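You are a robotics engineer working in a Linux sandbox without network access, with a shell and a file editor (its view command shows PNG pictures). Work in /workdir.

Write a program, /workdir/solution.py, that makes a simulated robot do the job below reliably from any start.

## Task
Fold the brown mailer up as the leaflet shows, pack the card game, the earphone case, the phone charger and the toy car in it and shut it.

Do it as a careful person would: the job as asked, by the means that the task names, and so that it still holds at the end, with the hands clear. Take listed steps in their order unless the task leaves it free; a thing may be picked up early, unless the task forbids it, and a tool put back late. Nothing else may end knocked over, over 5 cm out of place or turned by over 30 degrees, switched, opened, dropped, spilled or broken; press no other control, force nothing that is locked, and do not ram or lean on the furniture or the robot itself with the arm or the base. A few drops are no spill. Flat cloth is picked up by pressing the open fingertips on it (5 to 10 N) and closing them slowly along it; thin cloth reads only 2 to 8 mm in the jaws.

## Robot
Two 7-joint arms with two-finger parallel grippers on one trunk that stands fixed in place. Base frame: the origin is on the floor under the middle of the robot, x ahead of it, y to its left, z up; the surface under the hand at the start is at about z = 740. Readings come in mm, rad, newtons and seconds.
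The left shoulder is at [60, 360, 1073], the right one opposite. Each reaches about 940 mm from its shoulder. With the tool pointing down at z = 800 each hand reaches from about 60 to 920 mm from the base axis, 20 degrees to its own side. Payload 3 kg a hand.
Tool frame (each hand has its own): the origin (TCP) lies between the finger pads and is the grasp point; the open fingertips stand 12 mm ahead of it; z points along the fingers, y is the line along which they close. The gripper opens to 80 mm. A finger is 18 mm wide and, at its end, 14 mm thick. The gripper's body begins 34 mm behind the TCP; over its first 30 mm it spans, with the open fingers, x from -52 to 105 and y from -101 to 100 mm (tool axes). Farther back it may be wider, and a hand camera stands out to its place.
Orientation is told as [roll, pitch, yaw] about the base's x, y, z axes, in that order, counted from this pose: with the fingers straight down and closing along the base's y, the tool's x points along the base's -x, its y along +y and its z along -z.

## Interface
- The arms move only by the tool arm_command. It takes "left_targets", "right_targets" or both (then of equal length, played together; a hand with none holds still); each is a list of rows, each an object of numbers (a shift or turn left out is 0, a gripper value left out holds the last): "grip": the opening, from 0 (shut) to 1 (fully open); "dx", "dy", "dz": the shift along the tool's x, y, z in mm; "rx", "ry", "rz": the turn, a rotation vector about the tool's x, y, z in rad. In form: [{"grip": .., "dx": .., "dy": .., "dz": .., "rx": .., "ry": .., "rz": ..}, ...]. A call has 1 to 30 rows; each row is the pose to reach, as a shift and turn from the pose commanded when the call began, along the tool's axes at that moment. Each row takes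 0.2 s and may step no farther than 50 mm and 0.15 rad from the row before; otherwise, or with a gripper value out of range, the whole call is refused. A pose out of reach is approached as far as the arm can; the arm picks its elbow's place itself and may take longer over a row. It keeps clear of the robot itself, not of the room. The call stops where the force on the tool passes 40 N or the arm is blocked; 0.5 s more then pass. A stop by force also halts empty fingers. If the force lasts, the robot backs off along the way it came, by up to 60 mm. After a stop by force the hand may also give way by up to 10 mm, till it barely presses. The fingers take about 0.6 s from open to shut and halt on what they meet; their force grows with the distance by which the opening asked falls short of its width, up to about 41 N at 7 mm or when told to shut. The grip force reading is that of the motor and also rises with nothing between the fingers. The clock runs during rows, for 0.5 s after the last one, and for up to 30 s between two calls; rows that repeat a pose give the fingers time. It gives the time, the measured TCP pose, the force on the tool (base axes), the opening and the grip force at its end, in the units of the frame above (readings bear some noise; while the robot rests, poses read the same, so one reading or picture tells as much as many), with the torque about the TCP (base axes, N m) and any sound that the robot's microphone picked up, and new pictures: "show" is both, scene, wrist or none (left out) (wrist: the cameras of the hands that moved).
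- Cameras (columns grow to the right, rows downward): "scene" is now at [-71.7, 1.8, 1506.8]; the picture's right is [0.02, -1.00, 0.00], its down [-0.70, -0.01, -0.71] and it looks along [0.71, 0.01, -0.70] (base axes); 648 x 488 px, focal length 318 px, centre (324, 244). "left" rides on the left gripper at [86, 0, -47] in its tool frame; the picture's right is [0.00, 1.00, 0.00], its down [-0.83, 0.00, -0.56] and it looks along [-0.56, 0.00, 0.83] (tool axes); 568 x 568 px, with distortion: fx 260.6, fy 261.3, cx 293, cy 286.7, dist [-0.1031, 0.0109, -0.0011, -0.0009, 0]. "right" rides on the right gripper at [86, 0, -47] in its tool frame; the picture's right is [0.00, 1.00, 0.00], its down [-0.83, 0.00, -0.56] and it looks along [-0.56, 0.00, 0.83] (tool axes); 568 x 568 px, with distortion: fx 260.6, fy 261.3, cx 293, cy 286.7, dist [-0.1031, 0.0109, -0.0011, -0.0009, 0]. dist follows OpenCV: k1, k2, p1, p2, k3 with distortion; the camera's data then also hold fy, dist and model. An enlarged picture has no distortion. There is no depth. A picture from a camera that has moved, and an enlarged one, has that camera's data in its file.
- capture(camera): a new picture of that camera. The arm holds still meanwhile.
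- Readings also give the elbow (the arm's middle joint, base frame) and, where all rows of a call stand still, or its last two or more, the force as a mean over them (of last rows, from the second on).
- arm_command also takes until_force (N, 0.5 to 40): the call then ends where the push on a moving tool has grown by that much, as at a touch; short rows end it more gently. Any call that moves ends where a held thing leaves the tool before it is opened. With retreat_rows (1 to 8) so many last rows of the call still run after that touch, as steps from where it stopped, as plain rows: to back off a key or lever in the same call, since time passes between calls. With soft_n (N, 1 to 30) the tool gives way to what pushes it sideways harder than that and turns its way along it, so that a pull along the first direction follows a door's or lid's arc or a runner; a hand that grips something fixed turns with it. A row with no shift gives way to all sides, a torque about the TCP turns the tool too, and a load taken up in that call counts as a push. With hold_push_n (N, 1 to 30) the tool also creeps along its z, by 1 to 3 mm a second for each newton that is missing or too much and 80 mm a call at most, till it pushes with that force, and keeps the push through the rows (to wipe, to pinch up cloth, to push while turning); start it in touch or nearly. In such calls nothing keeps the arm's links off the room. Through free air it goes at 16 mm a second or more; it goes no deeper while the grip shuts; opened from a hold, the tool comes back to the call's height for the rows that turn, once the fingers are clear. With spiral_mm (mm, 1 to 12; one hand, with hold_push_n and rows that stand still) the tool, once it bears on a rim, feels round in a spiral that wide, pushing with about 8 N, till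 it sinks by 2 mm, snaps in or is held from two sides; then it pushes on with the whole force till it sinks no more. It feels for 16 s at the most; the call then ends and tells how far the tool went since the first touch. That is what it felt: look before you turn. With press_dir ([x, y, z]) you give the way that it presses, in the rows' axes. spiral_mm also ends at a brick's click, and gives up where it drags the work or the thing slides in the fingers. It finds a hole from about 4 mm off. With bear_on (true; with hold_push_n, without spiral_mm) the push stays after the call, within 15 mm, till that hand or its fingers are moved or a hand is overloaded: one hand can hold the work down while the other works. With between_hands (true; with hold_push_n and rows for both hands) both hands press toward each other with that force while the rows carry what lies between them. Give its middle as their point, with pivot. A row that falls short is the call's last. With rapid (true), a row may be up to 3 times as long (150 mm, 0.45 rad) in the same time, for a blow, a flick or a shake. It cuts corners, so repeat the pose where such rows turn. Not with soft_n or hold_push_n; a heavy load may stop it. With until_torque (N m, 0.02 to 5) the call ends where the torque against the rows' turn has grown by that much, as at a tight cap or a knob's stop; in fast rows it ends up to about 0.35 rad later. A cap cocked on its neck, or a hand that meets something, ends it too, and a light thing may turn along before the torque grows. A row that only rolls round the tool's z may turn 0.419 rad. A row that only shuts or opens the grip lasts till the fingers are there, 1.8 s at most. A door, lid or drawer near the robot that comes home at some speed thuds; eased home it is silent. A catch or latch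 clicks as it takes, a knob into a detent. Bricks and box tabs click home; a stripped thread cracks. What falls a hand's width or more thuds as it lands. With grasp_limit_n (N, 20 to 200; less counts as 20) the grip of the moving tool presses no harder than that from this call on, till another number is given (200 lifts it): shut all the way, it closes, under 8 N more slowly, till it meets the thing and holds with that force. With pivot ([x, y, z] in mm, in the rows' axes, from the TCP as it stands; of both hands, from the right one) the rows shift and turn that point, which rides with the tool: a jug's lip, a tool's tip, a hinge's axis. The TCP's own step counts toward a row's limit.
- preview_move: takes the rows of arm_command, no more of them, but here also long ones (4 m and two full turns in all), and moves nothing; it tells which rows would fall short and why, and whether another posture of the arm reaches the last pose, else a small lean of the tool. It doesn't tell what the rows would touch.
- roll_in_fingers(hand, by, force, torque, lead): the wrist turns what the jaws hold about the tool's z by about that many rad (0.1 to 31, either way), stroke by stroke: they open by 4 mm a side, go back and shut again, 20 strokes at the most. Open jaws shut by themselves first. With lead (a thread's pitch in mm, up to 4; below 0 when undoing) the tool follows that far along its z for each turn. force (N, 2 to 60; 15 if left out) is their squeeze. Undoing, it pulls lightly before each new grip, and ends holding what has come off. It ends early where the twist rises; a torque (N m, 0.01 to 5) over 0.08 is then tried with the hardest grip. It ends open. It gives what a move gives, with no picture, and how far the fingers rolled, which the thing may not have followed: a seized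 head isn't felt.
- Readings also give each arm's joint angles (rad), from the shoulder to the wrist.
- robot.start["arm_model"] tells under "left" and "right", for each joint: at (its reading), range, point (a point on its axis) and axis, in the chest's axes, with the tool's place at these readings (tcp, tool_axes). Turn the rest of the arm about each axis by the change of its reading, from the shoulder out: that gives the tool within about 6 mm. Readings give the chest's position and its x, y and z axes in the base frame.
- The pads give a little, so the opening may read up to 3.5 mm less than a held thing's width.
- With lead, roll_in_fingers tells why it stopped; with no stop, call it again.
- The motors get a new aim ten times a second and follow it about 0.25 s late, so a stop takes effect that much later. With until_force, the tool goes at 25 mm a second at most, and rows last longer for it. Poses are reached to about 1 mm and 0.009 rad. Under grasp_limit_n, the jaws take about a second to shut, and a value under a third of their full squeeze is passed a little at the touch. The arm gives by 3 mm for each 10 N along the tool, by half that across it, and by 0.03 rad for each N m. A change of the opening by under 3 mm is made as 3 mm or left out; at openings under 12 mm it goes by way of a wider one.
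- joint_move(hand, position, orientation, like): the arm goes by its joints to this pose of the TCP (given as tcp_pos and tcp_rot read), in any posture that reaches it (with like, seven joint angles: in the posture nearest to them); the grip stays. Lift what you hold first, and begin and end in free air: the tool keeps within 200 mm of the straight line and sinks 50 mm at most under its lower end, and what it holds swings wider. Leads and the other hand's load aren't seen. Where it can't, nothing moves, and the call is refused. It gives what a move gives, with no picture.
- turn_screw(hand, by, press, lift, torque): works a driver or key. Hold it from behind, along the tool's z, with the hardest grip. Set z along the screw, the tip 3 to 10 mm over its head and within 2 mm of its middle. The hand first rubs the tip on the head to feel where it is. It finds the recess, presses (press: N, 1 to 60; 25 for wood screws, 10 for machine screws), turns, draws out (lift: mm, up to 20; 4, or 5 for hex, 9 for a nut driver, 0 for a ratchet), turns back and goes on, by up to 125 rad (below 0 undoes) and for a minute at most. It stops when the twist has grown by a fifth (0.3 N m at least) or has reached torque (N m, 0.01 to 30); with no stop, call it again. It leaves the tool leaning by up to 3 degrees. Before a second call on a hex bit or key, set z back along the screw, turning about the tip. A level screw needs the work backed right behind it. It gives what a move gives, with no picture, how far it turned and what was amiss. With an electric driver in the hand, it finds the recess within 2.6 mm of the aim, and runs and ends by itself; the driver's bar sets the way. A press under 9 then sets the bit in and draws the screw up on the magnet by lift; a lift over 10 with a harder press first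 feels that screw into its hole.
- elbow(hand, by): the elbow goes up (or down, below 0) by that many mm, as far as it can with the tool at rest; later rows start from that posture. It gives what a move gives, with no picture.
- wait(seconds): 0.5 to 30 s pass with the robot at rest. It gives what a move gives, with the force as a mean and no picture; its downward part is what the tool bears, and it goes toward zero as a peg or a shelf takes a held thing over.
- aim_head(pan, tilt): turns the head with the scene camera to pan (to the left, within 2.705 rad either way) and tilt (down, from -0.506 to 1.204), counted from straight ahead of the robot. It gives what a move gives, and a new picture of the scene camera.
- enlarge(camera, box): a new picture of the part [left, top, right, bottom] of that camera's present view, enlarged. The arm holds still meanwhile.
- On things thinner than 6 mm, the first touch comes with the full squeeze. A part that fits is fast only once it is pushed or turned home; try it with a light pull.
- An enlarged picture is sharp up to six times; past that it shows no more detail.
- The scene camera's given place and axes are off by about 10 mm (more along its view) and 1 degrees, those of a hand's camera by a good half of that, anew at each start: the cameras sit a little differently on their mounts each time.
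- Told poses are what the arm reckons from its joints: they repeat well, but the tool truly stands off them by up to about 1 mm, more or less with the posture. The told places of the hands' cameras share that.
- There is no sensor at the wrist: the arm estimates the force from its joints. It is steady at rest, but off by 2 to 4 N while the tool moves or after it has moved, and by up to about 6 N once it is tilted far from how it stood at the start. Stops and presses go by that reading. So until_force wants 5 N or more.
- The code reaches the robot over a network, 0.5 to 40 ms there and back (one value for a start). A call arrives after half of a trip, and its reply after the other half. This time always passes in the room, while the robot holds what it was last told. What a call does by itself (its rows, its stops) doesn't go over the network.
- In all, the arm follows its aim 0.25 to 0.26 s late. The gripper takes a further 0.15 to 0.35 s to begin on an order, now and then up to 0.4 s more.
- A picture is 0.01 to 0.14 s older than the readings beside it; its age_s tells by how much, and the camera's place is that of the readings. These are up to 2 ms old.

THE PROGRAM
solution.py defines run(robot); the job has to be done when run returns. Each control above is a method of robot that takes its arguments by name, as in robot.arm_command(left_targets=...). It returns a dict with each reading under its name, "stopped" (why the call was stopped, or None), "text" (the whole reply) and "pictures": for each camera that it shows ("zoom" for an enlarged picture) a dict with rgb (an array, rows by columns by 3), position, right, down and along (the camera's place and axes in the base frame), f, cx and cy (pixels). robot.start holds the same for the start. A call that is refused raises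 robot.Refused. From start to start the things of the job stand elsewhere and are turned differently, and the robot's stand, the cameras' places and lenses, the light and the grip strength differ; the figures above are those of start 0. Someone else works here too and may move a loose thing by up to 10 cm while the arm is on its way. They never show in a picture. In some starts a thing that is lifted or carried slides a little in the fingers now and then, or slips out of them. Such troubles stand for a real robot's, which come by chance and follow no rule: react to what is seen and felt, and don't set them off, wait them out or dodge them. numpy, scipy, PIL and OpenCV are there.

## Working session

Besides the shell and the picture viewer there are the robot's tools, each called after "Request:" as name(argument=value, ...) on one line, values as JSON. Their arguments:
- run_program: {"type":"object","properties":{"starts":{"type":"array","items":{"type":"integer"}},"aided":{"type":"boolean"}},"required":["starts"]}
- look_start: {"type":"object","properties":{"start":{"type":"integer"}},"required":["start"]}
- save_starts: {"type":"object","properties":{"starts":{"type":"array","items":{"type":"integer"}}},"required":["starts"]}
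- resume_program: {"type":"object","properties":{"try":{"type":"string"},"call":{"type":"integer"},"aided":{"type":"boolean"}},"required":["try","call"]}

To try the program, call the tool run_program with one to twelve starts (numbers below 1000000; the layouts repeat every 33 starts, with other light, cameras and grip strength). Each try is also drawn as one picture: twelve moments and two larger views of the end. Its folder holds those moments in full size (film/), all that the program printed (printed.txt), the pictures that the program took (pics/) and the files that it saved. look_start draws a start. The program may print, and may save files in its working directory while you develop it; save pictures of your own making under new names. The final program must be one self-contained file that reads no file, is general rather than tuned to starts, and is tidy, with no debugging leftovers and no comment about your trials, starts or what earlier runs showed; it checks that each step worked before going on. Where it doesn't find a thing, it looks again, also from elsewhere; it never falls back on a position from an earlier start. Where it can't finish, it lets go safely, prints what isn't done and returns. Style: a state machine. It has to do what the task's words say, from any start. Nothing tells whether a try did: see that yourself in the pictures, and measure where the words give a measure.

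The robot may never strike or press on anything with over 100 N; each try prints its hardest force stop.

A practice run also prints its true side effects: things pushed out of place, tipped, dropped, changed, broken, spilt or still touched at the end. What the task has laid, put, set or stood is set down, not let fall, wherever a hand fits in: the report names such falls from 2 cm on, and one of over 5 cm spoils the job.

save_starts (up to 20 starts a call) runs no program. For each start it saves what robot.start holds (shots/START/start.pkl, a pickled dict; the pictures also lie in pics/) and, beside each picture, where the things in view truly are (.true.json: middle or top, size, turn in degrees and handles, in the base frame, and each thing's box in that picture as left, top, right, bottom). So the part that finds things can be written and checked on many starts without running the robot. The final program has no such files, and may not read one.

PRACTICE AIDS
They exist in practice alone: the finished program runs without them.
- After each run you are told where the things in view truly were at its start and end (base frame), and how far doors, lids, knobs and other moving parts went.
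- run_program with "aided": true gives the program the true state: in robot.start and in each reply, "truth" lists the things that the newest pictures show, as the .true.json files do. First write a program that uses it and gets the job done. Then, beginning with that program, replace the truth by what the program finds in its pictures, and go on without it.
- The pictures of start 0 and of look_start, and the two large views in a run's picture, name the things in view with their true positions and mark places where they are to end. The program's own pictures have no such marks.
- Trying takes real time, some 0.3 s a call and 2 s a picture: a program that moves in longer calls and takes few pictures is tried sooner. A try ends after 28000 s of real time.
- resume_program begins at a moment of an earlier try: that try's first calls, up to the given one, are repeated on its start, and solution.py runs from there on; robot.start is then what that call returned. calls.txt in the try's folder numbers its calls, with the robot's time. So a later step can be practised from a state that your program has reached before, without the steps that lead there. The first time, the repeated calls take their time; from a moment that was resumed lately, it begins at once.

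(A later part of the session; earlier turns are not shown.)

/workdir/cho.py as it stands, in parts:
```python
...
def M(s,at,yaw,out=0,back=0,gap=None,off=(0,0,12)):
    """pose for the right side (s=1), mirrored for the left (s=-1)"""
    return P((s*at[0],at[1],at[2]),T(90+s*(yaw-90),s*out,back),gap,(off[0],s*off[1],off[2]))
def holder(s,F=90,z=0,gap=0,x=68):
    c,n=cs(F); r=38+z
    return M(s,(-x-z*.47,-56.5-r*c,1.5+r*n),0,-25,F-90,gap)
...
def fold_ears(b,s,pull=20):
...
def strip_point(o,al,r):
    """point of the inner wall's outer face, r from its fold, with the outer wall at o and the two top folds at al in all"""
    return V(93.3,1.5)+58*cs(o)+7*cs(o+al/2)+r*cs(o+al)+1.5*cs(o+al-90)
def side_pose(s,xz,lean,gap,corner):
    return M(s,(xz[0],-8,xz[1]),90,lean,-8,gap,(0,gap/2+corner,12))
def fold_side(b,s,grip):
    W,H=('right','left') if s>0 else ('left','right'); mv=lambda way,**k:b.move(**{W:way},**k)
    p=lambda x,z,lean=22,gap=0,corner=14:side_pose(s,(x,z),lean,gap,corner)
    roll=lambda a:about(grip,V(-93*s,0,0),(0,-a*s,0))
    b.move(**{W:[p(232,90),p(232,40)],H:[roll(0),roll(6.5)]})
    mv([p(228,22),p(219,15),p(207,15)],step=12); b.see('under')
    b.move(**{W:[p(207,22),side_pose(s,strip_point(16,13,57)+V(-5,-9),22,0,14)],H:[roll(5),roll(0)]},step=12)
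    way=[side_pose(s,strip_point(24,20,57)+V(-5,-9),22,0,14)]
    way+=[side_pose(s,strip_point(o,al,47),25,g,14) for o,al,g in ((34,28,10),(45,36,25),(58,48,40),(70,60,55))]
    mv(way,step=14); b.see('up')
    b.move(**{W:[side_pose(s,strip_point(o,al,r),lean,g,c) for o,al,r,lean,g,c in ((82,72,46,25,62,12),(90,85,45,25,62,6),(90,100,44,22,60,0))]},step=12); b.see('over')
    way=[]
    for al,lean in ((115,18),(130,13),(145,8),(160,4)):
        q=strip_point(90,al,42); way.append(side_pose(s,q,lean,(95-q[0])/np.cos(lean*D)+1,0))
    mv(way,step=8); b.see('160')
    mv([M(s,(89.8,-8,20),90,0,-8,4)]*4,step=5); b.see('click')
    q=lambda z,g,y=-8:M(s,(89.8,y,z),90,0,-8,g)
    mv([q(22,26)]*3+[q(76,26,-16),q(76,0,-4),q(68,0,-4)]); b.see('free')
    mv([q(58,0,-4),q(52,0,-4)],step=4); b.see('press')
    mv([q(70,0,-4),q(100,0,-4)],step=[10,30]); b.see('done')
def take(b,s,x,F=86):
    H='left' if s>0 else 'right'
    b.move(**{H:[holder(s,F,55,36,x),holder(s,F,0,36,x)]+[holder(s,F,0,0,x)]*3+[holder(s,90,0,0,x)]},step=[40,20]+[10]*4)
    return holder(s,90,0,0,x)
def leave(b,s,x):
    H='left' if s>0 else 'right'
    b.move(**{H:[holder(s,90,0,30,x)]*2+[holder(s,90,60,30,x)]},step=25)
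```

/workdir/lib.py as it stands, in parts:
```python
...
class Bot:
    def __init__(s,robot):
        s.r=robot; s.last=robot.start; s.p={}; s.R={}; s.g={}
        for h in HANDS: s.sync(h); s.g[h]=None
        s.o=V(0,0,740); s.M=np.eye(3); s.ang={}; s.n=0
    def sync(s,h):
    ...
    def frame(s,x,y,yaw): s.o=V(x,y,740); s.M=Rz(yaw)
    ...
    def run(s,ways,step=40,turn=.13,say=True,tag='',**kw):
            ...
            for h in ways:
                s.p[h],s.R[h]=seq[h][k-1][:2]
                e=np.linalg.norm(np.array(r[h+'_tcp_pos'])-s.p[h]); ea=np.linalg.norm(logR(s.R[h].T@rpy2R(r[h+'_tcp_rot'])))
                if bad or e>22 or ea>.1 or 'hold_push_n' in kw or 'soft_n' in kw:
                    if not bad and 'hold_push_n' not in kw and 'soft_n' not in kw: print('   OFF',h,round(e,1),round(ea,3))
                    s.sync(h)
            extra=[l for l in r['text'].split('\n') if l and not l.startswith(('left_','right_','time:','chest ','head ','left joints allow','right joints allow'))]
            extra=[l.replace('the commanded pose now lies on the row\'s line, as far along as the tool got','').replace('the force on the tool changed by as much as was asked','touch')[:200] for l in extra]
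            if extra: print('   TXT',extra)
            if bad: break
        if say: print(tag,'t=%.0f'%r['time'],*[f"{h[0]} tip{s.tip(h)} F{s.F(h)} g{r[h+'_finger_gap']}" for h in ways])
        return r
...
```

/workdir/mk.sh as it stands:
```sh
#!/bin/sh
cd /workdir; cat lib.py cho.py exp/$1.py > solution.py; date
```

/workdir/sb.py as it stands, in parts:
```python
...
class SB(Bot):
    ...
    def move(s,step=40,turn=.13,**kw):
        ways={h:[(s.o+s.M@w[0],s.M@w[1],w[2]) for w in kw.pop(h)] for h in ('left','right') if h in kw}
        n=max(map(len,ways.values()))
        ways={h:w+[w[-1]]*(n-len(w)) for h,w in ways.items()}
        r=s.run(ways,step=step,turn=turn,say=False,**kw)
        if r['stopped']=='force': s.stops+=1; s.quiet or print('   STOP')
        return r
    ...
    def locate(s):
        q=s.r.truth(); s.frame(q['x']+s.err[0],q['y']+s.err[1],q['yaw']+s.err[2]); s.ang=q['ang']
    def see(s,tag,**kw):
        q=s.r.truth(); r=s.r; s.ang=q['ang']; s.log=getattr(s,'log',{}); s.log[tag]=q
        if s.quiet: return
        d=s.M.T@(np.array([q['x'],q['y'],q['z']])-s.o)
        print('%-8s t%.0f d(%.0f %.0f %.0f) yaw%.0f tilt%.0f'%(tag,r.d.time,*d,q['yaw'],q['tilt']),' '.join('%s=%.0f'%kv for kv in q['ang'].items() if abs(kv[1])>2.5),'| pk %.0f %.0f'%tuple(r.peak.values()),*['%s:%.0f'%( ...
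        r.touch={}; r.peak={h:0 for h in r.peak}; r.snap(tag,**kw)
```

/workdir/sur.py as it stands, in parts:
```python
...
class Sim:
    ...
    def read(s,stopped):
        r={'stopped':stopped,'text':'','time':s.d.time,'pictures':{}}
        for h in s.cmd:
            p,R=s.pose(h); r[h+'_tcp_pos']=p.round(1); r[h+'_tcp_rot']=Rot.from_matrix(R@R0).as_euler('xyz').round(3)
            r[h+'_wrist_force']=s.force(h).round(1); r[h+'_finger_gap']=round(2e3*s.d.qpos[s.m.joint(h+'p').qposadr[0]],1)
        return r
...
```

```bash
cd /workdir; python - <<'E'
s=open('cho.py').read()
i=s.index("    way=[]\n    for al,lean in ((115,18)"); j=s.index("def take(")
new='''    close_side(b,s)
def close_side(b,s):
    W='right' if s>0 else 'left'; mv=lambda way,**k:b.move(**{W:way},**k)
    way=[]
    for al,lean in ((115,14),(130,5),(145,-4),(158,-10)):
        q=strip_point(90,al,42); way.append(side_pose(s,q,lean,(98.5-q[0])/np.cos(lean*D)+1,0))
    c=lambda g,lean,z=25,x=95.:M(s,(x-max(g,9)/2,-8,z),90,lean,-8,g)
    b.heard=[]
    mv(way+[c(19,-7,25,97.5),c(14,-4,25,96),c(9,-1),c(4,0),c(4,0),c(4,0)],step=[8]*4+[3]*6); b.see('clamp')
    q=lambda x,z,y=-28:M(s,(x,y,z),90,0,0,30)
    for x in (115,119,123):
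        mv([b.here(W,30),q(92,27),q(x,27),q(x,20),q(x,10),q(x,10)],step=[10,20,5,3,3,3]); b.see('push')
        mv([q(95,12),q(89.8,27)],step=[6,10])
        if b.heard: break
    mv([q(89.8,100,-20)]); b.see('done')
'''
s=s[:i]+new+s[j:]
open('cho.py','w').write(s)
s=open('lib.py').read()
s=s.replace("            if extra: print('   TXT',extra)\n","            if extra: print('   TXT',extra)\n            s.heard+=[l for l in extra if l.startswith('heard') and 'click' in l]\n")
s=s.replace("s.ang={}; s.n=0","s.ang={}; s.n=0; s.heard=[]")
open('lib.py','w').write(s)
E
cat > exp/e22.py <<'E'
def main(b,robot):
    b.frame(560,120,-90); s=-1; b.joints=1
    print(list(robot.start.keys()))
    b.was(left=side_pose(s,strip_point(90,100,44),22,60,0),right=holder(s,90,0,0,68))
    close_side(b,-1)
    b.move(left=[M(-1,(130,-50,120),40,20,0,36)]); leave(b,-1,68); b.move(right=[M(1,(170,-70,120),170,22,0,0)]); b.see('swap'); b.locate()
    g=take(b,1,58); b.see('take'); fold_ears(b,1,8); fold_side(b,1,g); leave(b,1,58)
    b.move(left=[M(-1,(170,-70,120),170,22,0,36)],right=[M(1,(170,-70,120),170,22,0,36)]); b.see('end')
E
./mk.sh e22
```

```text
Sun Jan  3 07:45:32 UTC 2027
```

Request:
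resume_program(try="030_start3", call=66, aided=true)

```text
start 3: the program ran to its end; ended at 191 s after 51 calls; force stops 0; side effects: none; picture: runs/033_start3/film.png
truly, at the start (base frame, mm): brown mailer middle [608.0, 56.0, 741.0], turned 3.0 degrees; card game middle [704.0, -373.0, 753.0], turned -151.0 degrees; brown mailer inside top [608.0, 60.0, 743.0], turned 3.0 degrees; earphone case middle [769.0, -326.0, 755.0], turned -60.0 degrees; phone charger middle [717.0, -245.0, 755.0], turned -66.0 degrees; toy car middle [646.0, -288.0, 754.0], turned -50.0 degrees; brown mailer back wall middle [603.0, 142.0, 741.0], turned to -0.0 degrees (shut 90.0, open 0.0); brown mailer lid middle [598.0, 225.0, 741.0], turned to -0.0 degrees (shut 90.0, open 0.0); brown mailer left back ear middle [488.0, 133.0, 741.0], turned to 0.0 degrees (shut 90.0, open 0.0); brown mailer right back ear middle [718.0, 147.0, 741.0], turned to 0.0 degrees (shut 90.0, open 0.0); brown mailer left outer wall middle [486.0, 49.0, 741.0], turned to -0.0 degrees (shut 90.0, open 0.0); brown mailer right outer wall middle [730.0, 64.0, 741.0], turned to -0.0 degrees (shut 90.0, open 0.0); brown mailer front wall middle [613.0, -29.0, 741.0], turned to 0.0 degrees (shut 90.0, open 0.0); brown mailer left lid wing middle [495.0, 220.0, 741.0], turned to 0.0 degrees (shut 90.0, open 0.0); brown mailer right lid wing middle [701.0, 233.0, 741.0], turned to 0.0 degrees (shut 90.0, open 0.0); brown mailer left wall top middle [453.0, 47.0, 741.0], turned to -0.0 degrees (shut 90.0, open 0.0)
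truly, at the end (base frame, mm): brown mailer middle [562.0, 119.0, 741.0], turned -90.0 degrees; card game middle [704.0, -373.0, 753.0], turned -151.0 degrees; brown mailer inside top [566.0, 119.0, 743.0], turned -90.0 degrees; earphone case middle [769.0, -326.0, 755.0], turned -60.0 degrees; phone charger middle [717.0, -245.0, 755.0], turned -66.0 degrees; toy car middle [646.0, -288.0, 754.0], turned -50.0 degrees; brown mailer right wall top middle [563.0, 29.0, 800.0], turned to 81.9 degrees (shut 90.0, open 0.0); brown mailer left wall top middle [562.0, 209.0, 800.0], turned to 81.4 degrees (shut 90.0, open 0.0); brown mailer right front ear middle [531.0, 29.0, 769.0], turned to 89.5 degrees (shut 90.0, open 0.0); brown mailer left front ear middle [531.0, 209.0, 769.0], turned to 89.5 degrees (shut 90.0, open 0.0); brown mailer right outer wall middle [563.0, 26.0, 771.0], turned to 89.6 degrees (shut 90.0, open 0.0); brown mailer left outer wall middle [562.0, 213.0, 771.0], turned to 89.6 degrees (shut 90.0, open 0.0); brown mailer right inner wall middle [563.0, 33.0, 772.0], turned to 97.3 degrees (shut 90.0, open 0.0); brown mailer left inner wall middle [562.0, 206.0, 772.0], turned to 97.8 degrees (shut 90.0, open 0.0); brown mailer left lid wing middle [635.0, 223.0, 853.0], turned to 3.8 degrees (shut 90.0, open 0.0); brown mailer right lid wing middle [637.0, 16.0, 852.0], turned to -0.2 degrees (shut 90.0, open 0.0)
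truly, parts that move: brown mailer back wall turns from 90 (shut) to 0 (open) degrees: -0 at the start, -0 to 91.3 on the way, 91.3 at the end; brown mailer lid turns from 90 (shut) to 0 (open) degrees: -0 at the start, -21.1 to -0 on the way, -21.1 at the end; brown mailer left back ear turns from 90 (shut) to 0 (open) degrees: 0 at the start, 0 to 90 on the way, 89.5 at the end; brown mailer right back ear turns from 90 (shut) to 0 (open) degrees: 0 at the start, -26.9 to 172 on the way, 89.5 at the end; brown mailer left outer wall turns from 90 (shut) to 0 (open) degrees: -0 at the start, -0 to 90.4 on the way, 89.6 at the end; brown mailer right outer wall turns from 90 (shut) to 0 (open) degrees: -0 at the start, -0 to 90.4 on the way, 89.6 at the end; brown mailer front wall turns from 90 (shut) to 0 (open) degrees: 0 at the start, 0 to 90.7 on the way, 89.8 at the end; brown mailer left lid wing turns from 90 (shut) to 0 (open) degrees: 0 at the start, 0 to 3.8 on the way, 3.8 at the end
0) Lo=90 Lt=81 Li=98 Ro=90 Rt=8 Ri=7 F=90 LFe=90 RFe=90 RBe=90
over t=166 l[-58. -55.  41.] F[-1.  1.  0.] g3 r[73. -7. 47.] F[-0. -1.  3.] g59
     l q[ 0.6  0.4 -0.2  2.4  1.2  0.5 -2.3] el[ 234.  268. 1334.] r q[ 0.6  0.6  0.2  2.   0.8  0.2 -0. ] el[ 265. -213. 1280.]
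  TRUTH  ([563.0, 120.0, 742.0], -90.0, 0) Lo=90 Lt=81 Li=98 Ro=90 Rt=87 Ri=10 F=90 LFe=90 RFe=90 RBe=90
   OFF right 10.0 0.118
   TXT ['right hand out of reach, approached as far as the arm can: row 7 (row 7: the arm would meet the other arm; short by 3.0 mm and 0.052 rad)']
clamp t=168 l[-58. -55.  41.] F[-1.  0.  0.] g3 r[83. -7. 28.] F[-1. -1.  3.] g31
     l q[ 0.6  0.4 -0.2  2.4  1.2  0.5 -2.3] el[ 234.  268. 1334.] r q[ 1.2  0.8 -0.5  1.9  0.3  0.6  0.6] el[ 200. -124. 1250.]
  TRUTH  ([562.0, 120.0, 742.0], -90.0, 0) Lo=90 Lt=81 Li=98 Ro=89 Rt=98 Ri=54 F=90 LFe=90 RFe=89 RBe=90
push t=171 l[-46. -57.  40.] F[25.  2. -1.] g3 r[104. -29.  24.] F[-18.  -8.  26.] g33
     l q[ 0.6  0.4 -0.2  2.4  1.2  0.5 -2.3] el[ 234.  264. 1332.] r q[ 1.   0.7 -0.3  2.   0.4  0.5  0.4] el[ 224. -160. 1272.]
  TRUTH  ([557.0, 106.0, 741.0], -92.0, 0) Lo=90 Lt=81 Li=98 Ro=89 Rt=96 Ri=64 F=90 LFe=90 RFe=89 RBe=90
push t=177 l[-48. -56.  40.] F[20.  2. -1.] g3 r[109. -29.  19.] F[-18.  -3.  15.] g33
     l q[ 0.6  0.4 -0.2  2.4  1.2  0.5 -2.3] el[ 234.  265. 1332.] r q[ 1.   0.7 -0.3  2.   0.4  0.5  0.4] el[ 224. -157. 1270.]
  TRUTH  ([561.0, 110.0, 741.0], -91.0, 0) Lo=90 Lt=81 Li=98 Ro=90 Rt=70 Ri=106 F=90 LFe=90 RFe=90 RBe=90
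   TXT ['heard: click, click']
push t=183 l[-48. -56.  40.] F[22.  3. -0.] g3 r[112. -29.  19.] F[-20.  -3.  14.] g33
     l q[ 0.6  0.4 -0.2  2.4  1.2  0.5 -2.3] el[ 234.  265. 1332.] r q[ 1.   0.7 -0.3  2.   0.4  0.5  0.4] el[ 223. -158. 1271.]
  TRUTH  ([561.0, 109.0, 741.0], -90.0, 0) Lo=90 Lt=81 Li=98 Ro=90 Rt=81 Ri=99 F=90 LFe=90 RFe=90 RBe=90
done t=186 l[-57. -55.  41.] F[-1.  2. -1.] g3 r[ 91. -20.  99.] F[-1. -1. -1.] g30
     l q[ 0.6  0.4 -0.2  2.4  1.2  0.5 -2.3] el[ 234.  268. 1334.] r q[ 1.1  0.6 -0.4  1.9  0.3  0.7  0.5] el[ 200. -173. 1301.]
  TRUTH  ([563.0, 119.0, 742.0], -90.0, 0) Lo=90 Lt=81 Li=98 Ro=90 Rt=82 Ri=97 F=90 LFe=90 RFe=90 LBe=90
end t=191 l[-170.  -69.  121.] F[-1.  1.  2.] g36 r[170. -70. 119.] F[-1. -0. -0.] g36
     l q[ 0.5  0.1 -0.4  2.6  0.8  0.6 -2. ] el[ 164.  340. 1382.] r q[ 0.5  0.2  0.1  2.4  0.8  0.4 -1.5] el[ 194. -280. 1360.]
  TRUTH  ([562.0, 119.0, 741.0], -90.0, 0) Lo=90 Lt=81 Li=98 Ro=90 Rt=82 Ri=97 LFe=90 RFe=90 Lw=4 Rw=-0
```

```bash
cd /workdir; cat runs/033*/printed.txt | cut -c1-330 | head -70
```

```text
['stopped', 'text', 'time', 'left_tcp_pos', 'left_tcp_rot', 'left_wrist_force', 'left_torque', 'left_finger_gap', 'left_grasp_force', 'left_joint angles', 'left_elbow', 'right_tcp_pos', 'right_tcp_rot', 'right_wrist_force', 'right_torque', 'right_finger_gap', 'right_grasp_force', 'right_joint angles', 'right_elbow', 'chest posit
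clamp t=114 l[-89.  -6.  31.] F[-0. -1. 12.] g10 r[ 68. -56.  40.] F[ 1. -1. -1.] g3
     l q[ 0.7  0.5 -0.3  2.4  0.5  0.2 -0.1] el[ 241.  236. 1315.] r q[-0.   0.8  0.7  2.2 -0.3  0.1 -0.8] el[ 326. -317. 1257.]
  TRUTH  ([561.0, 119.0, 741.0], -91.0, 0) Lo=90 Lt=69 Li=108 Ro=1 Rt=1 F=90 LFe=90 RFe=-1 LBe=90 Lw=4
   TXT ['heard: click, click']
push t=119 l[-108.  -26.   16.] F[14.  1.  9.] g32 r[ 63. -57.  40.] F[-16.   1.  -0.] g3
     l q[ 0.7  0.5 -0.3  2.4  0.5  0.3 -0.1] el[ 248.  243. 1313.] r q[-0.   0.8  0.7  2.2 -0.3  0.1 -0.8] el[ 327. -314. 1256.]
  TRUTH  ([559.0, 126.0, 741.0], -90.0, 0) Lo=90 Lt=80 Li=100 Ro=1 Rt=1 F=90 B=88 LFe=90 RFe=-1 LBe=90
done t=122 l[-90. -20. 101.] F[0. 1. 1.] g30 r[ 69. -56.  40.] F[-0. -0.  0.] g3
     l q[ 0.8  0.3 -0.5  2.4  0.3  0.5  0.1] el[ 197.  267. 1355.] r q[-0.   0.8  0.7  2.2 -0.3  0.1 -0.8] el[ 327. -317. 1257.]
  TRUTH  ([561.0, 120.0, 742.0], -90.0, 0) Lo=90 Lt=81 Li=98 Ro=1 Rt=1 F=90 LFe=90 RFe=-1 LBe=90 Lw=4
swap t=127 l[-130.  -49.  121.] F[-0. -1.  0.] g36 r[170. -70. 120.] F[-0. -1.  1.] g0
     l q[ 0.7  0.1 -0.5  2.5  0.8  0.6  0.4] el[ 175.  316. 1376.] r q[-0.5  0.5  1.   2.4 -0.2  0.3 -0.8] el[ 255. -390. 1333.]
  TRUTH  ([561.0, 120.0, 741.0], -90.0, 0) Lo=90 Lt=81 Li=98 Ro=1 Rt=1 Ri=0 LFe=90 RFe=-1 LBe=90 Lw=4
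  TRUTH locate ([561.0, 120.0, 741.0], -90.0, 0) Lo=90 Lt=81 Li=98 Ro=1 Rt=1 Ri=0 LFe=90 RFe=-1 LBe=90 Lw=4
take t=134 l[-57. -56.  40.] F[-0.  0.  1.] g3 r[170. -71. 120.] F[-0. -0.  1.] g0
     l q[ 0.5  0.4 -0.2  2.4  1.2  0.5 -2.3] el[ 235.  271. 1334.] r q[-0.5  0.5  1.   2.4 -0.2  0.3 -0.8] el[ 255. -390. 1333.]
  TRUTH  ([562.0, 120.0, 742.0], -90.0, 0) Lo=90 Lt=81 Li=98 Rt=1 Ri=0 F=90 B=88 LFe=90 RFe=-1 LBe=90
front ear t=140 l[-57. -56.  40.] F[-1. -2.  1.] g3 r[ 57. -35.  33.] F[ 0.  2. -1.] g0
     l q[ 0.5  0.4 -0.2  2.4  1.2  0.5 -2.3] el[ 235.  271. 1334.] r q[ 0.4  0.7  0.3  2.  -0.2  0.4 -0. ] el[ 291. -235. 1267.]
  TRUTH  ([560.0, 119.0, 742.0], -91.0, 0) Lo=90 Lt=81 Li=98 Ro=0 Rt=1 F=90 B=88 LFe=90 RFe=172 LBe=90
back ear t=148 l[-58. -54.  41.] F[-2.  5.  2.] g3 r[53. 49. 34.] F[ 1. -4. -0.] g0
     l q[ 0.6  0.4 -0.2  2.4  1.3  0.5 -2.3] el[ 233.  267. 1334.] r q[ 0.8  0.8 -0.2  1.8  0.2  0.3  0.2] el[ 261. -164. 1240.]
  TRUTH  ([566.0, 122.0, 742.0], -88.0, 1) Lo=90 Lt=81 Li=98 Ro=0 F=89 B=87 LFe=90 RFe=89 RBe=172 Rw=0
pinch t=152 l[-57. -55.  41.] F[2. 2. 1.] g3 r[91. 35. 41.] F[-3. -2.  0.] g2
     l q[ 0.6  0.4 -0.2  2.4  1.2  0.5 -2.3] el[ 234.  267. 1334.] r q[ 0.9  0.7 -0.3  1.8  0.2  0.6  0.5] el[ 247. -162. 1254.]
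  TRUTH  ([562.0, 119.0, 742.0], -90.0, 0) Lo=90 Lt=81 Li=98 Ro=0 Rt=1 F=89 LFe=90 RFe=89 RBe=90 Rw=0
pull t=153 l[-57. -55.  40.] F[2. 1. 1.] g3 r[91. 31. 41.] F[-3.  1.  6.] g2
     l q[ 0.6  0.4 -0.2  2.4  1.2  0.5 -2.3] el[ 234.  267. 1333.] r q[ 1.   0.7 -0.3  1.9  0.2  0.4  0.6] el[ 232. -153. 1258.]
  TRUTH  ([562.0, 119.0, 743.0], -90.0, 1) Lo=90 Lt=81 Li=98 Ro=0 Rt=1 F=90 LFe=90 RFe=89 RBe=90 Rw=-0
ears t=156 l[-58. -55.  40.] F[-1.  1.  1.] g3 r[ 92.  31. 107.] F[-0. -0. -1.] g30
     l q[ 0.6  0.4 -0.2  2.4  1.2  0.5 -2.3] el[ 234.  267. 1333.] r q[ 1.   0.6 -0.4  1.9  0.1  0.5  0.6] el[ 209. -172. 1295.]
  TRUTH  ([562.0, 120.0, 742.0], -90.0, 0) Lo=90 Lt=81 Li=98 F=90 lid=-21 LFe=90 RFe=89 LBe=90 RBe=89 Rw=-0
under t=160 l[-63. -55.  44.] F[-3.  1. -0.] g3 r[222.  -8.  10.] F[ 2. -1.  1.] g0
     l q[ 0.5  0.4 -0.2  2.4  1.3  0.6 -2.5] el[ 238.  280. 1335.] r q[ 0.1  0.6  0.4  2.2  1.   0.1 -0.6] el[ 299. -294. 1286.]
  TRUTH  ([562.0, 122.0, 752.0], -90.0, 6) Lo=90 Lt=81 Li=98 Ro=1 Rt=1 Ri=1 F=90 B=91 LFe=90 LBe=90
up t=163 l[-58. -55.  41.] F[-2.  1. -0.] g3 r[122.  -7.  83.] F[ 1. -1.  1.] g55
     l q[ 0.6  0.4 -0.2  2.4  1.2  0.5 -2.3] el[ 234.  268. 1334.] r q[ 0.4  0.5  0.3  2.2  0.9  0.2 -0.2] el[ 257. -257. 1312.]
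  TRUTH  ([563.0, 121.0, 742.0], -89.0, 0) Lo=90 Lt=81 Li=98 Ro=90 Rt=8 Ri=7 F=90 LFe=90 RFe=90 RBe=90
over t=166 l[-58. -55.  41.] F[-1.  1.  0.] g3 r[73. -7. 47.] F[-0. -1.  3.] g59
     l q[ 0.6  0.4 -0.2  2.4  1.2  0.5 -2.3] el[ 234.  268. 1334.] r q[ 0.6  0.6  0.2  2.   0.8  0.2 -0. ] el[ 265. -213. 1280.]
  TRUTH  ([563.0, 120.0, 742.0], -90.0, 0) Lo=90 Lt=81 Li=98 Ro=90 Rt=87 Ri=10 F=90 LFe=90 RFe=90 RBe=90
   OFF right 10.0 0.118
   TXT ['right hand out of reach, approached as far as the arm can: row 7 (row 7: the arm would meet the other arm; short by 3.0 mm and 0.052 rad)']
clamp t=168 l[-58. -55.  41.] F[-1.  0.  0.] g3 r[83. -7. 28.] F[-1. -1.  3.] g31
     l q[ 0.6  0.4 -0.2  2.4  1.2  0.5 -2.3] el[ 234.  268. 1334.] r q[ 1.2  0.8 -0.5  1.9  0.3  0.6  0.6] el[ 200. -124. 1250.]
  TRUTH  ([562.0, 120.0, 742.0], -90.0, 0) Lo=90 Lt=81 Li=98 Ro=89 Rt=98 Ri=54 F=90 LFe=90 RFe=89 RBe=90
push t=171 l[-46. -57.  40.] F[25.  2. -1.] g3 r[104. -29.  24.] F[-18.  -8.  26.] g33
     l q[ 0.6  0.4 -0.2  2.4  1.2  0.5 -2.3] el[ 234.  264. 1332.] r q[ 1.   0.7 -0.3  2.   0.4  0.5  0.4] el[ 224. -160. 1272.]
  TRUTH  ([557.0, 106.0, 741.0], -92.0, 0) Lo=90 Lt=81 Li=98 Ro=89 Rt=96 Ri=64 F=90 LFe=90 RFe=89 RBe=90
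push t=177 l[-48. -56.  40.] F[20.  2. -1.] g3 r[109. -29.  19.] F[-18.  -3.  15.] g33
     l q[ 0.6  0.4 -0.2  2.4  1.2  0.5 -2.3] el[ 234.  265. 1332.] r q[ 1.   0.7 -0.3  2.   0.4  0.5  0.4] el[ 224. -157. 1270.]
  TRUTH  ([561.0, 110.0, 741.0], -91.0, 0) Lo=90 Lt=81 Li=98 Ro=90 Rt=70 Ri=106 F=90 LFe=90 RFe=90 RBe=90
   TXT ['heard: click, click']
push t=183 l[-48. -56.  40.] F[22.  3. -0.] g3 r[112. -29.  19.] F[-20.  -3.  14.] g33
     l q[ 0.6  0.4 -0.2  2.4  1.2  0.5 -2.3] el[ 234.  265. 1332.] r q[ 1.   0.7 -0.3  2.   0.4  0.5  0.4] el[ 223. -158. 1271.]
  TRUTH  ([561.0, 109.0, 741.0], -90.0, 0) Lo=90 Lt=81 Li=98 Ro=90 Rt=81 Ri=99 F=90 LFe=90 RFe=90 RBe=90
done t=186 l[-57. -55.  41.] F[-1.  2. -1.] g3 r[ 91. -20.  99.] F[-1. -1. -1.] g30
     l q[ 0.6  0.4 -0.2  2.4  1.2  0.5 -2.3] el[ 234.  268. 1334.] r q[ 1.1  0.6 -0.4  1.9  0.3  0.7  0.5] el[ 200. -173. 1301.]
  TRUTH  ([563.0, 119.0, 742.0], -90.0, 0) Lo=90 Lt=81 Li=98 Ro=90 Rt=82 Ri=97 F=90 LFe=90 RFe=90 LBe=90
end t=191 l[-170.  -69.  121.] F[-1.  1.  2.] g36 r[170. -70. 119.] F[-1. -0. -0.] g36
     l q[ 0.5  0.1 -0.4  2.6  0.8  0.6 -2. ] el[ 164.  340. 1382.] r q[ 0.5  0.2  0.1  2.4  0.8  0.4 -1.5] el[ 194. -280. 1360.]
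  TRUTH  ([562.0, 119.0, 741.0], -90.0, 0) Lo=90 Lt=81 Li=98 Ro=90 Rt=82 Ri=97 LFe=90 RFe=90 Lw=4 Rw=-0
```

View /workdir/runs/033_start3/film.png

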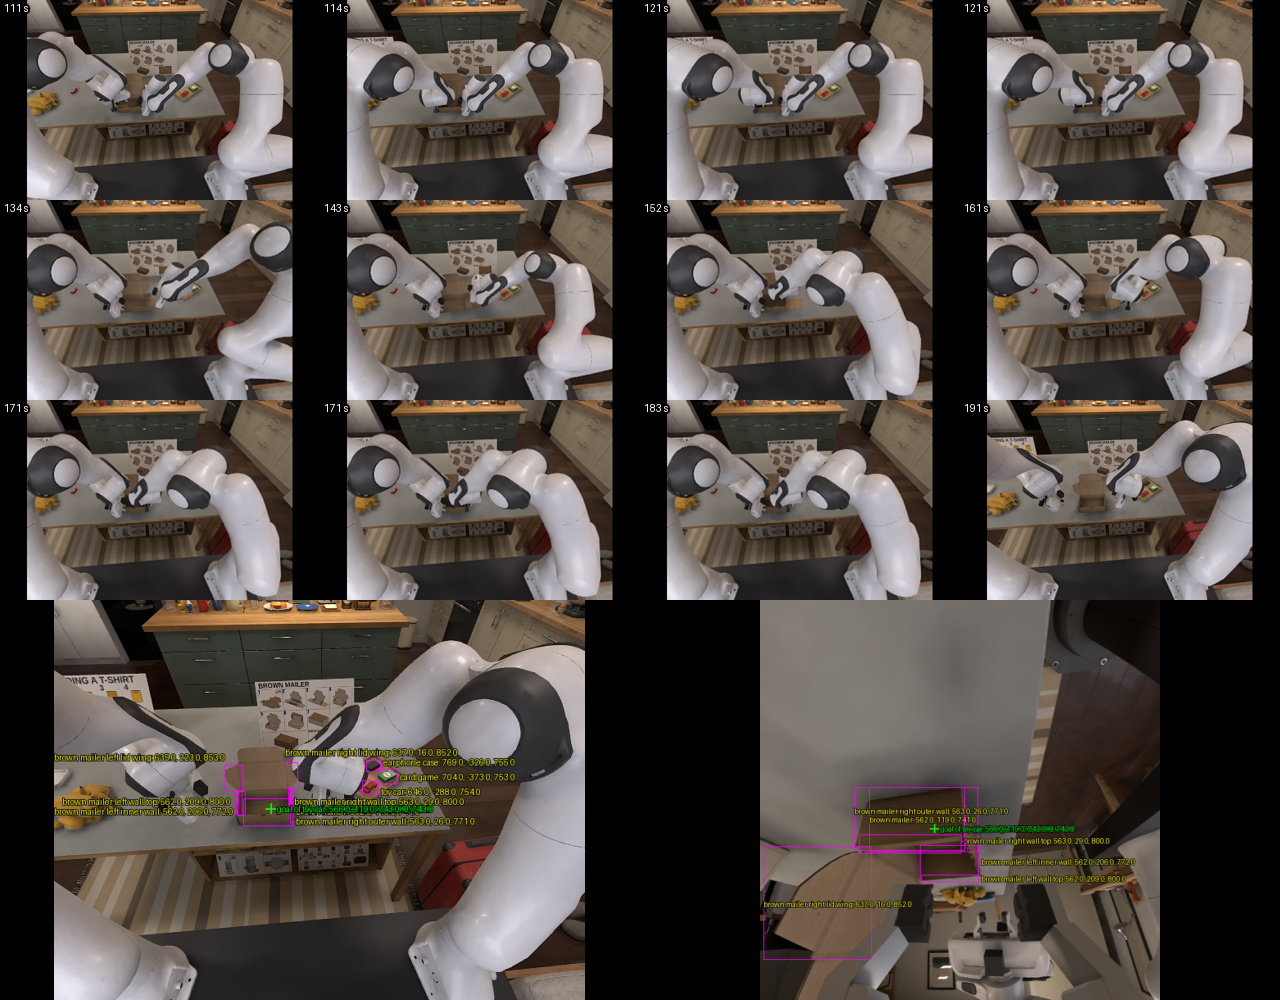

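```bash
cd /workdir
ls runs/003_start0/pics runs/033_start3/pics | head -70; cat rect.py; cat top.py; cat mont.py
```

```text
runs/003_start0/pics:
000_left.json
000_left.png
000_right.json
000_right.png
000_scene.json
000_scene.png
002_zoom.json
002_zoom.png
003_zoom.json
003_zoom.png
004_zoom.json
004_zoom.png
005_zoom.json
005_zoom.png
006_zoom.json
006_zoom.png
011_zoom.json
011_zoom.png
015_zoom.json
015_zoom.png
018_zoom.json
018_zoom.png
022_zoom.json
022_zoom.png
026_zoom.json
026_zoom.png
029_zoom.json
029_zoom.png
030_scene.json
030_scene.png
031_right.json
031_right.png

runs/033_start3/pics:
086_zoom.json
086_zoom.png
088_scene.json
088_scene.png
089_zoom.json
089_zoom.png
091_zoom.json
091_zoom.png
095_zoom.json
095_zoom.png
099_zoom.json
099_zoom.png
100_zoom.json
100_zoom.png
103_zoom.json
103_zoom.png
106_zoom.json
106_zoom.png
110_zoom.json
110_zoom.png
113_zoom.json
113_zoom.png
115_zoom.json
115_zoom.png
117_zoom.json
117_zoom.png
120_zoom.json
120_zoom.png
124_zoom.json
124_zoom.png
126_zoom.json
126_zoom.png
128_zoom.json
128_zoom.png
131_zoom.json
import json,numpy as np,cv2
def load(f):
    c=json.load(open(f.replace('.png','.json')))
    for k in ('position','right','down','along'): c[k]=np.array(c[k],float)
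    c['rgb']=cv2.imread(f)[:,:,::-1].copy()
    return c
def project(c,P):
    d=np.asarray(P,float)-c['position']; z=d@c['along']; x=d@c['right']/z; y=d@c['down']/z
    if c.get('dist') is not None:
        k1,k2,p1,p2,k3=c['dist']; r2=x*x+y*y; k=1+k1*r2+k2*r2*r2+k3*r2**3
        x,y=x*k+2*p1*x*y+p2*(r2+2*x*x), y*k+p1*(r2+2*y*y)+2*p2*x*y
    return np.stack([c['cx']+c['f']*x,c['cy']+c.get('fy',c['f'])*y],-1)
def rect(c,o,yaw,xr,yr,s,z):
    xs=np.arange(xr[0],xr[1],1/s); ys=np.arange(yr[1],yr[0],-1/s)
    X,Y=np.meshgrid(xs,ys); a=np.radians(yaw)
    P=np.stack([o[0]+X*np.cos(a)-Y*np.sin(a),o[1]+X*np.sin(a)+Y*np.cos(a),np.full_like(X,z)],-1)
    uv=(project(c,P)-0.5).astype(np.float32)
    return cv2.remap(c['rgb'],uv[...,0],uv[...,1],cv2.INTER_CUBIC)
if __name__=='__main__':
    out=None
    for n in (2,3,4,5,6):
        c=load(f'runs/003_start0/pics/00{n}_zoom.png')
        im=rect(c,(711,263),32,(-240,240),(-140,300),3,742)
        if out is None: out=im
        else:
            m=cv2.erode((im.sum(2)>0).astype(np.uint8),np.ones((9,9)))>0; out[m]=im[m]
    for x in range(-240,240,20):
        cv2.line(out,((x+240)*3,0),((x+240)*3,10),(255,255,0)); cv2.putText(out,str(x),((x+240)*3-10,22),0,.35,(255,255,0))
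    for y in range(-140,300,20):
        cv2.line(out,(0,(300-y)*3),(10,(300-y)*3),(255,255,0)); cv2.putText(out,str(y),(12,(300-y)*3+4),0,.35,(255,255,0))
    cv2.imwrite('pics/m.png',out[:,:,::-1])
import numpy as np,cv2,json
from rect import *
W=np.zeros((4*300,5*360,3),np.uint8); k=.3
for s in range(20):
    c=load(f'shots/{s}/pics/000_scene.png')
    im=np.ascontiguousarray(rect(c,(0,0),-90,(-700,480),(250,1230),k,741))
    P=lambda x,y:(int((700-y)*k),int((1230-x)*k))
    for x in range(400,1200,200): cv2.line(im,P(x,700),P(x,660),(255,255,0))
    cv2.line(im,P(250,0),P(300,0),(255,255,0))
    cv2.circle(im,P(60,-360),int(790*k),(0,255,255),1); cv2.circle(im,P(60,360),int(790*k),(255,0,255),1)
    cv2.putText(im,str(s),(2,12),0,.5,(255,255,0))
    W[(s//5)*300:(s//5)*300+im.shape[0],(s%5)*360:(s%5)*360+im.shape[1]]=im
    th={}
    for cam in ('left','right','scene'):
        for t in json.load(open(f'shots/{s}/pics/000_{cam}.true.json'))['things']: th[t['name']]=t
    print(s,[(n[:10],th[n]['centre'][:2],th[n].get('yaw')) for n in th if not n.startswith('brown mailer ') and n not in('card game','earphone case','phone charger','toy car')], np.mean([th[n]['centre'][:2] for n in ('card game','earphone case','phone charger','toy car') if n in th],0).round())
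cv2.imwrite('pics/m.png',W[:,:,::-1])
import sys
from PIL import Image, ImageDraw
def mont(files,out,cols=3,w=520):
    ims=[Image.open(f).convert('RGB') for f in files]
    h=max(int(i.size[1]*w/i.size[0]) for i in ims)
    rows=(len(ims)+cols-1)//cols
    W=Image.new('RGB',(w*cols,h*rows))
    for k,i in enumerate(ims):
        j=i.resize((w,int(i.size[1]*w/i.size[0])),Image.LANCZOS)
        ImageDraw.Draw(j).text((3,3),files[k].split('/')[-1],fill=(255,255,0))
        W.paste(j,((k%cols)*w,(k//cols)*h))
    W.save(out)
if __name__=='__main__':
    mont(sys.argv[3:],'/workdir/pics/m.png',int(sys.argv[1]),int(sys.argv[2]))
```

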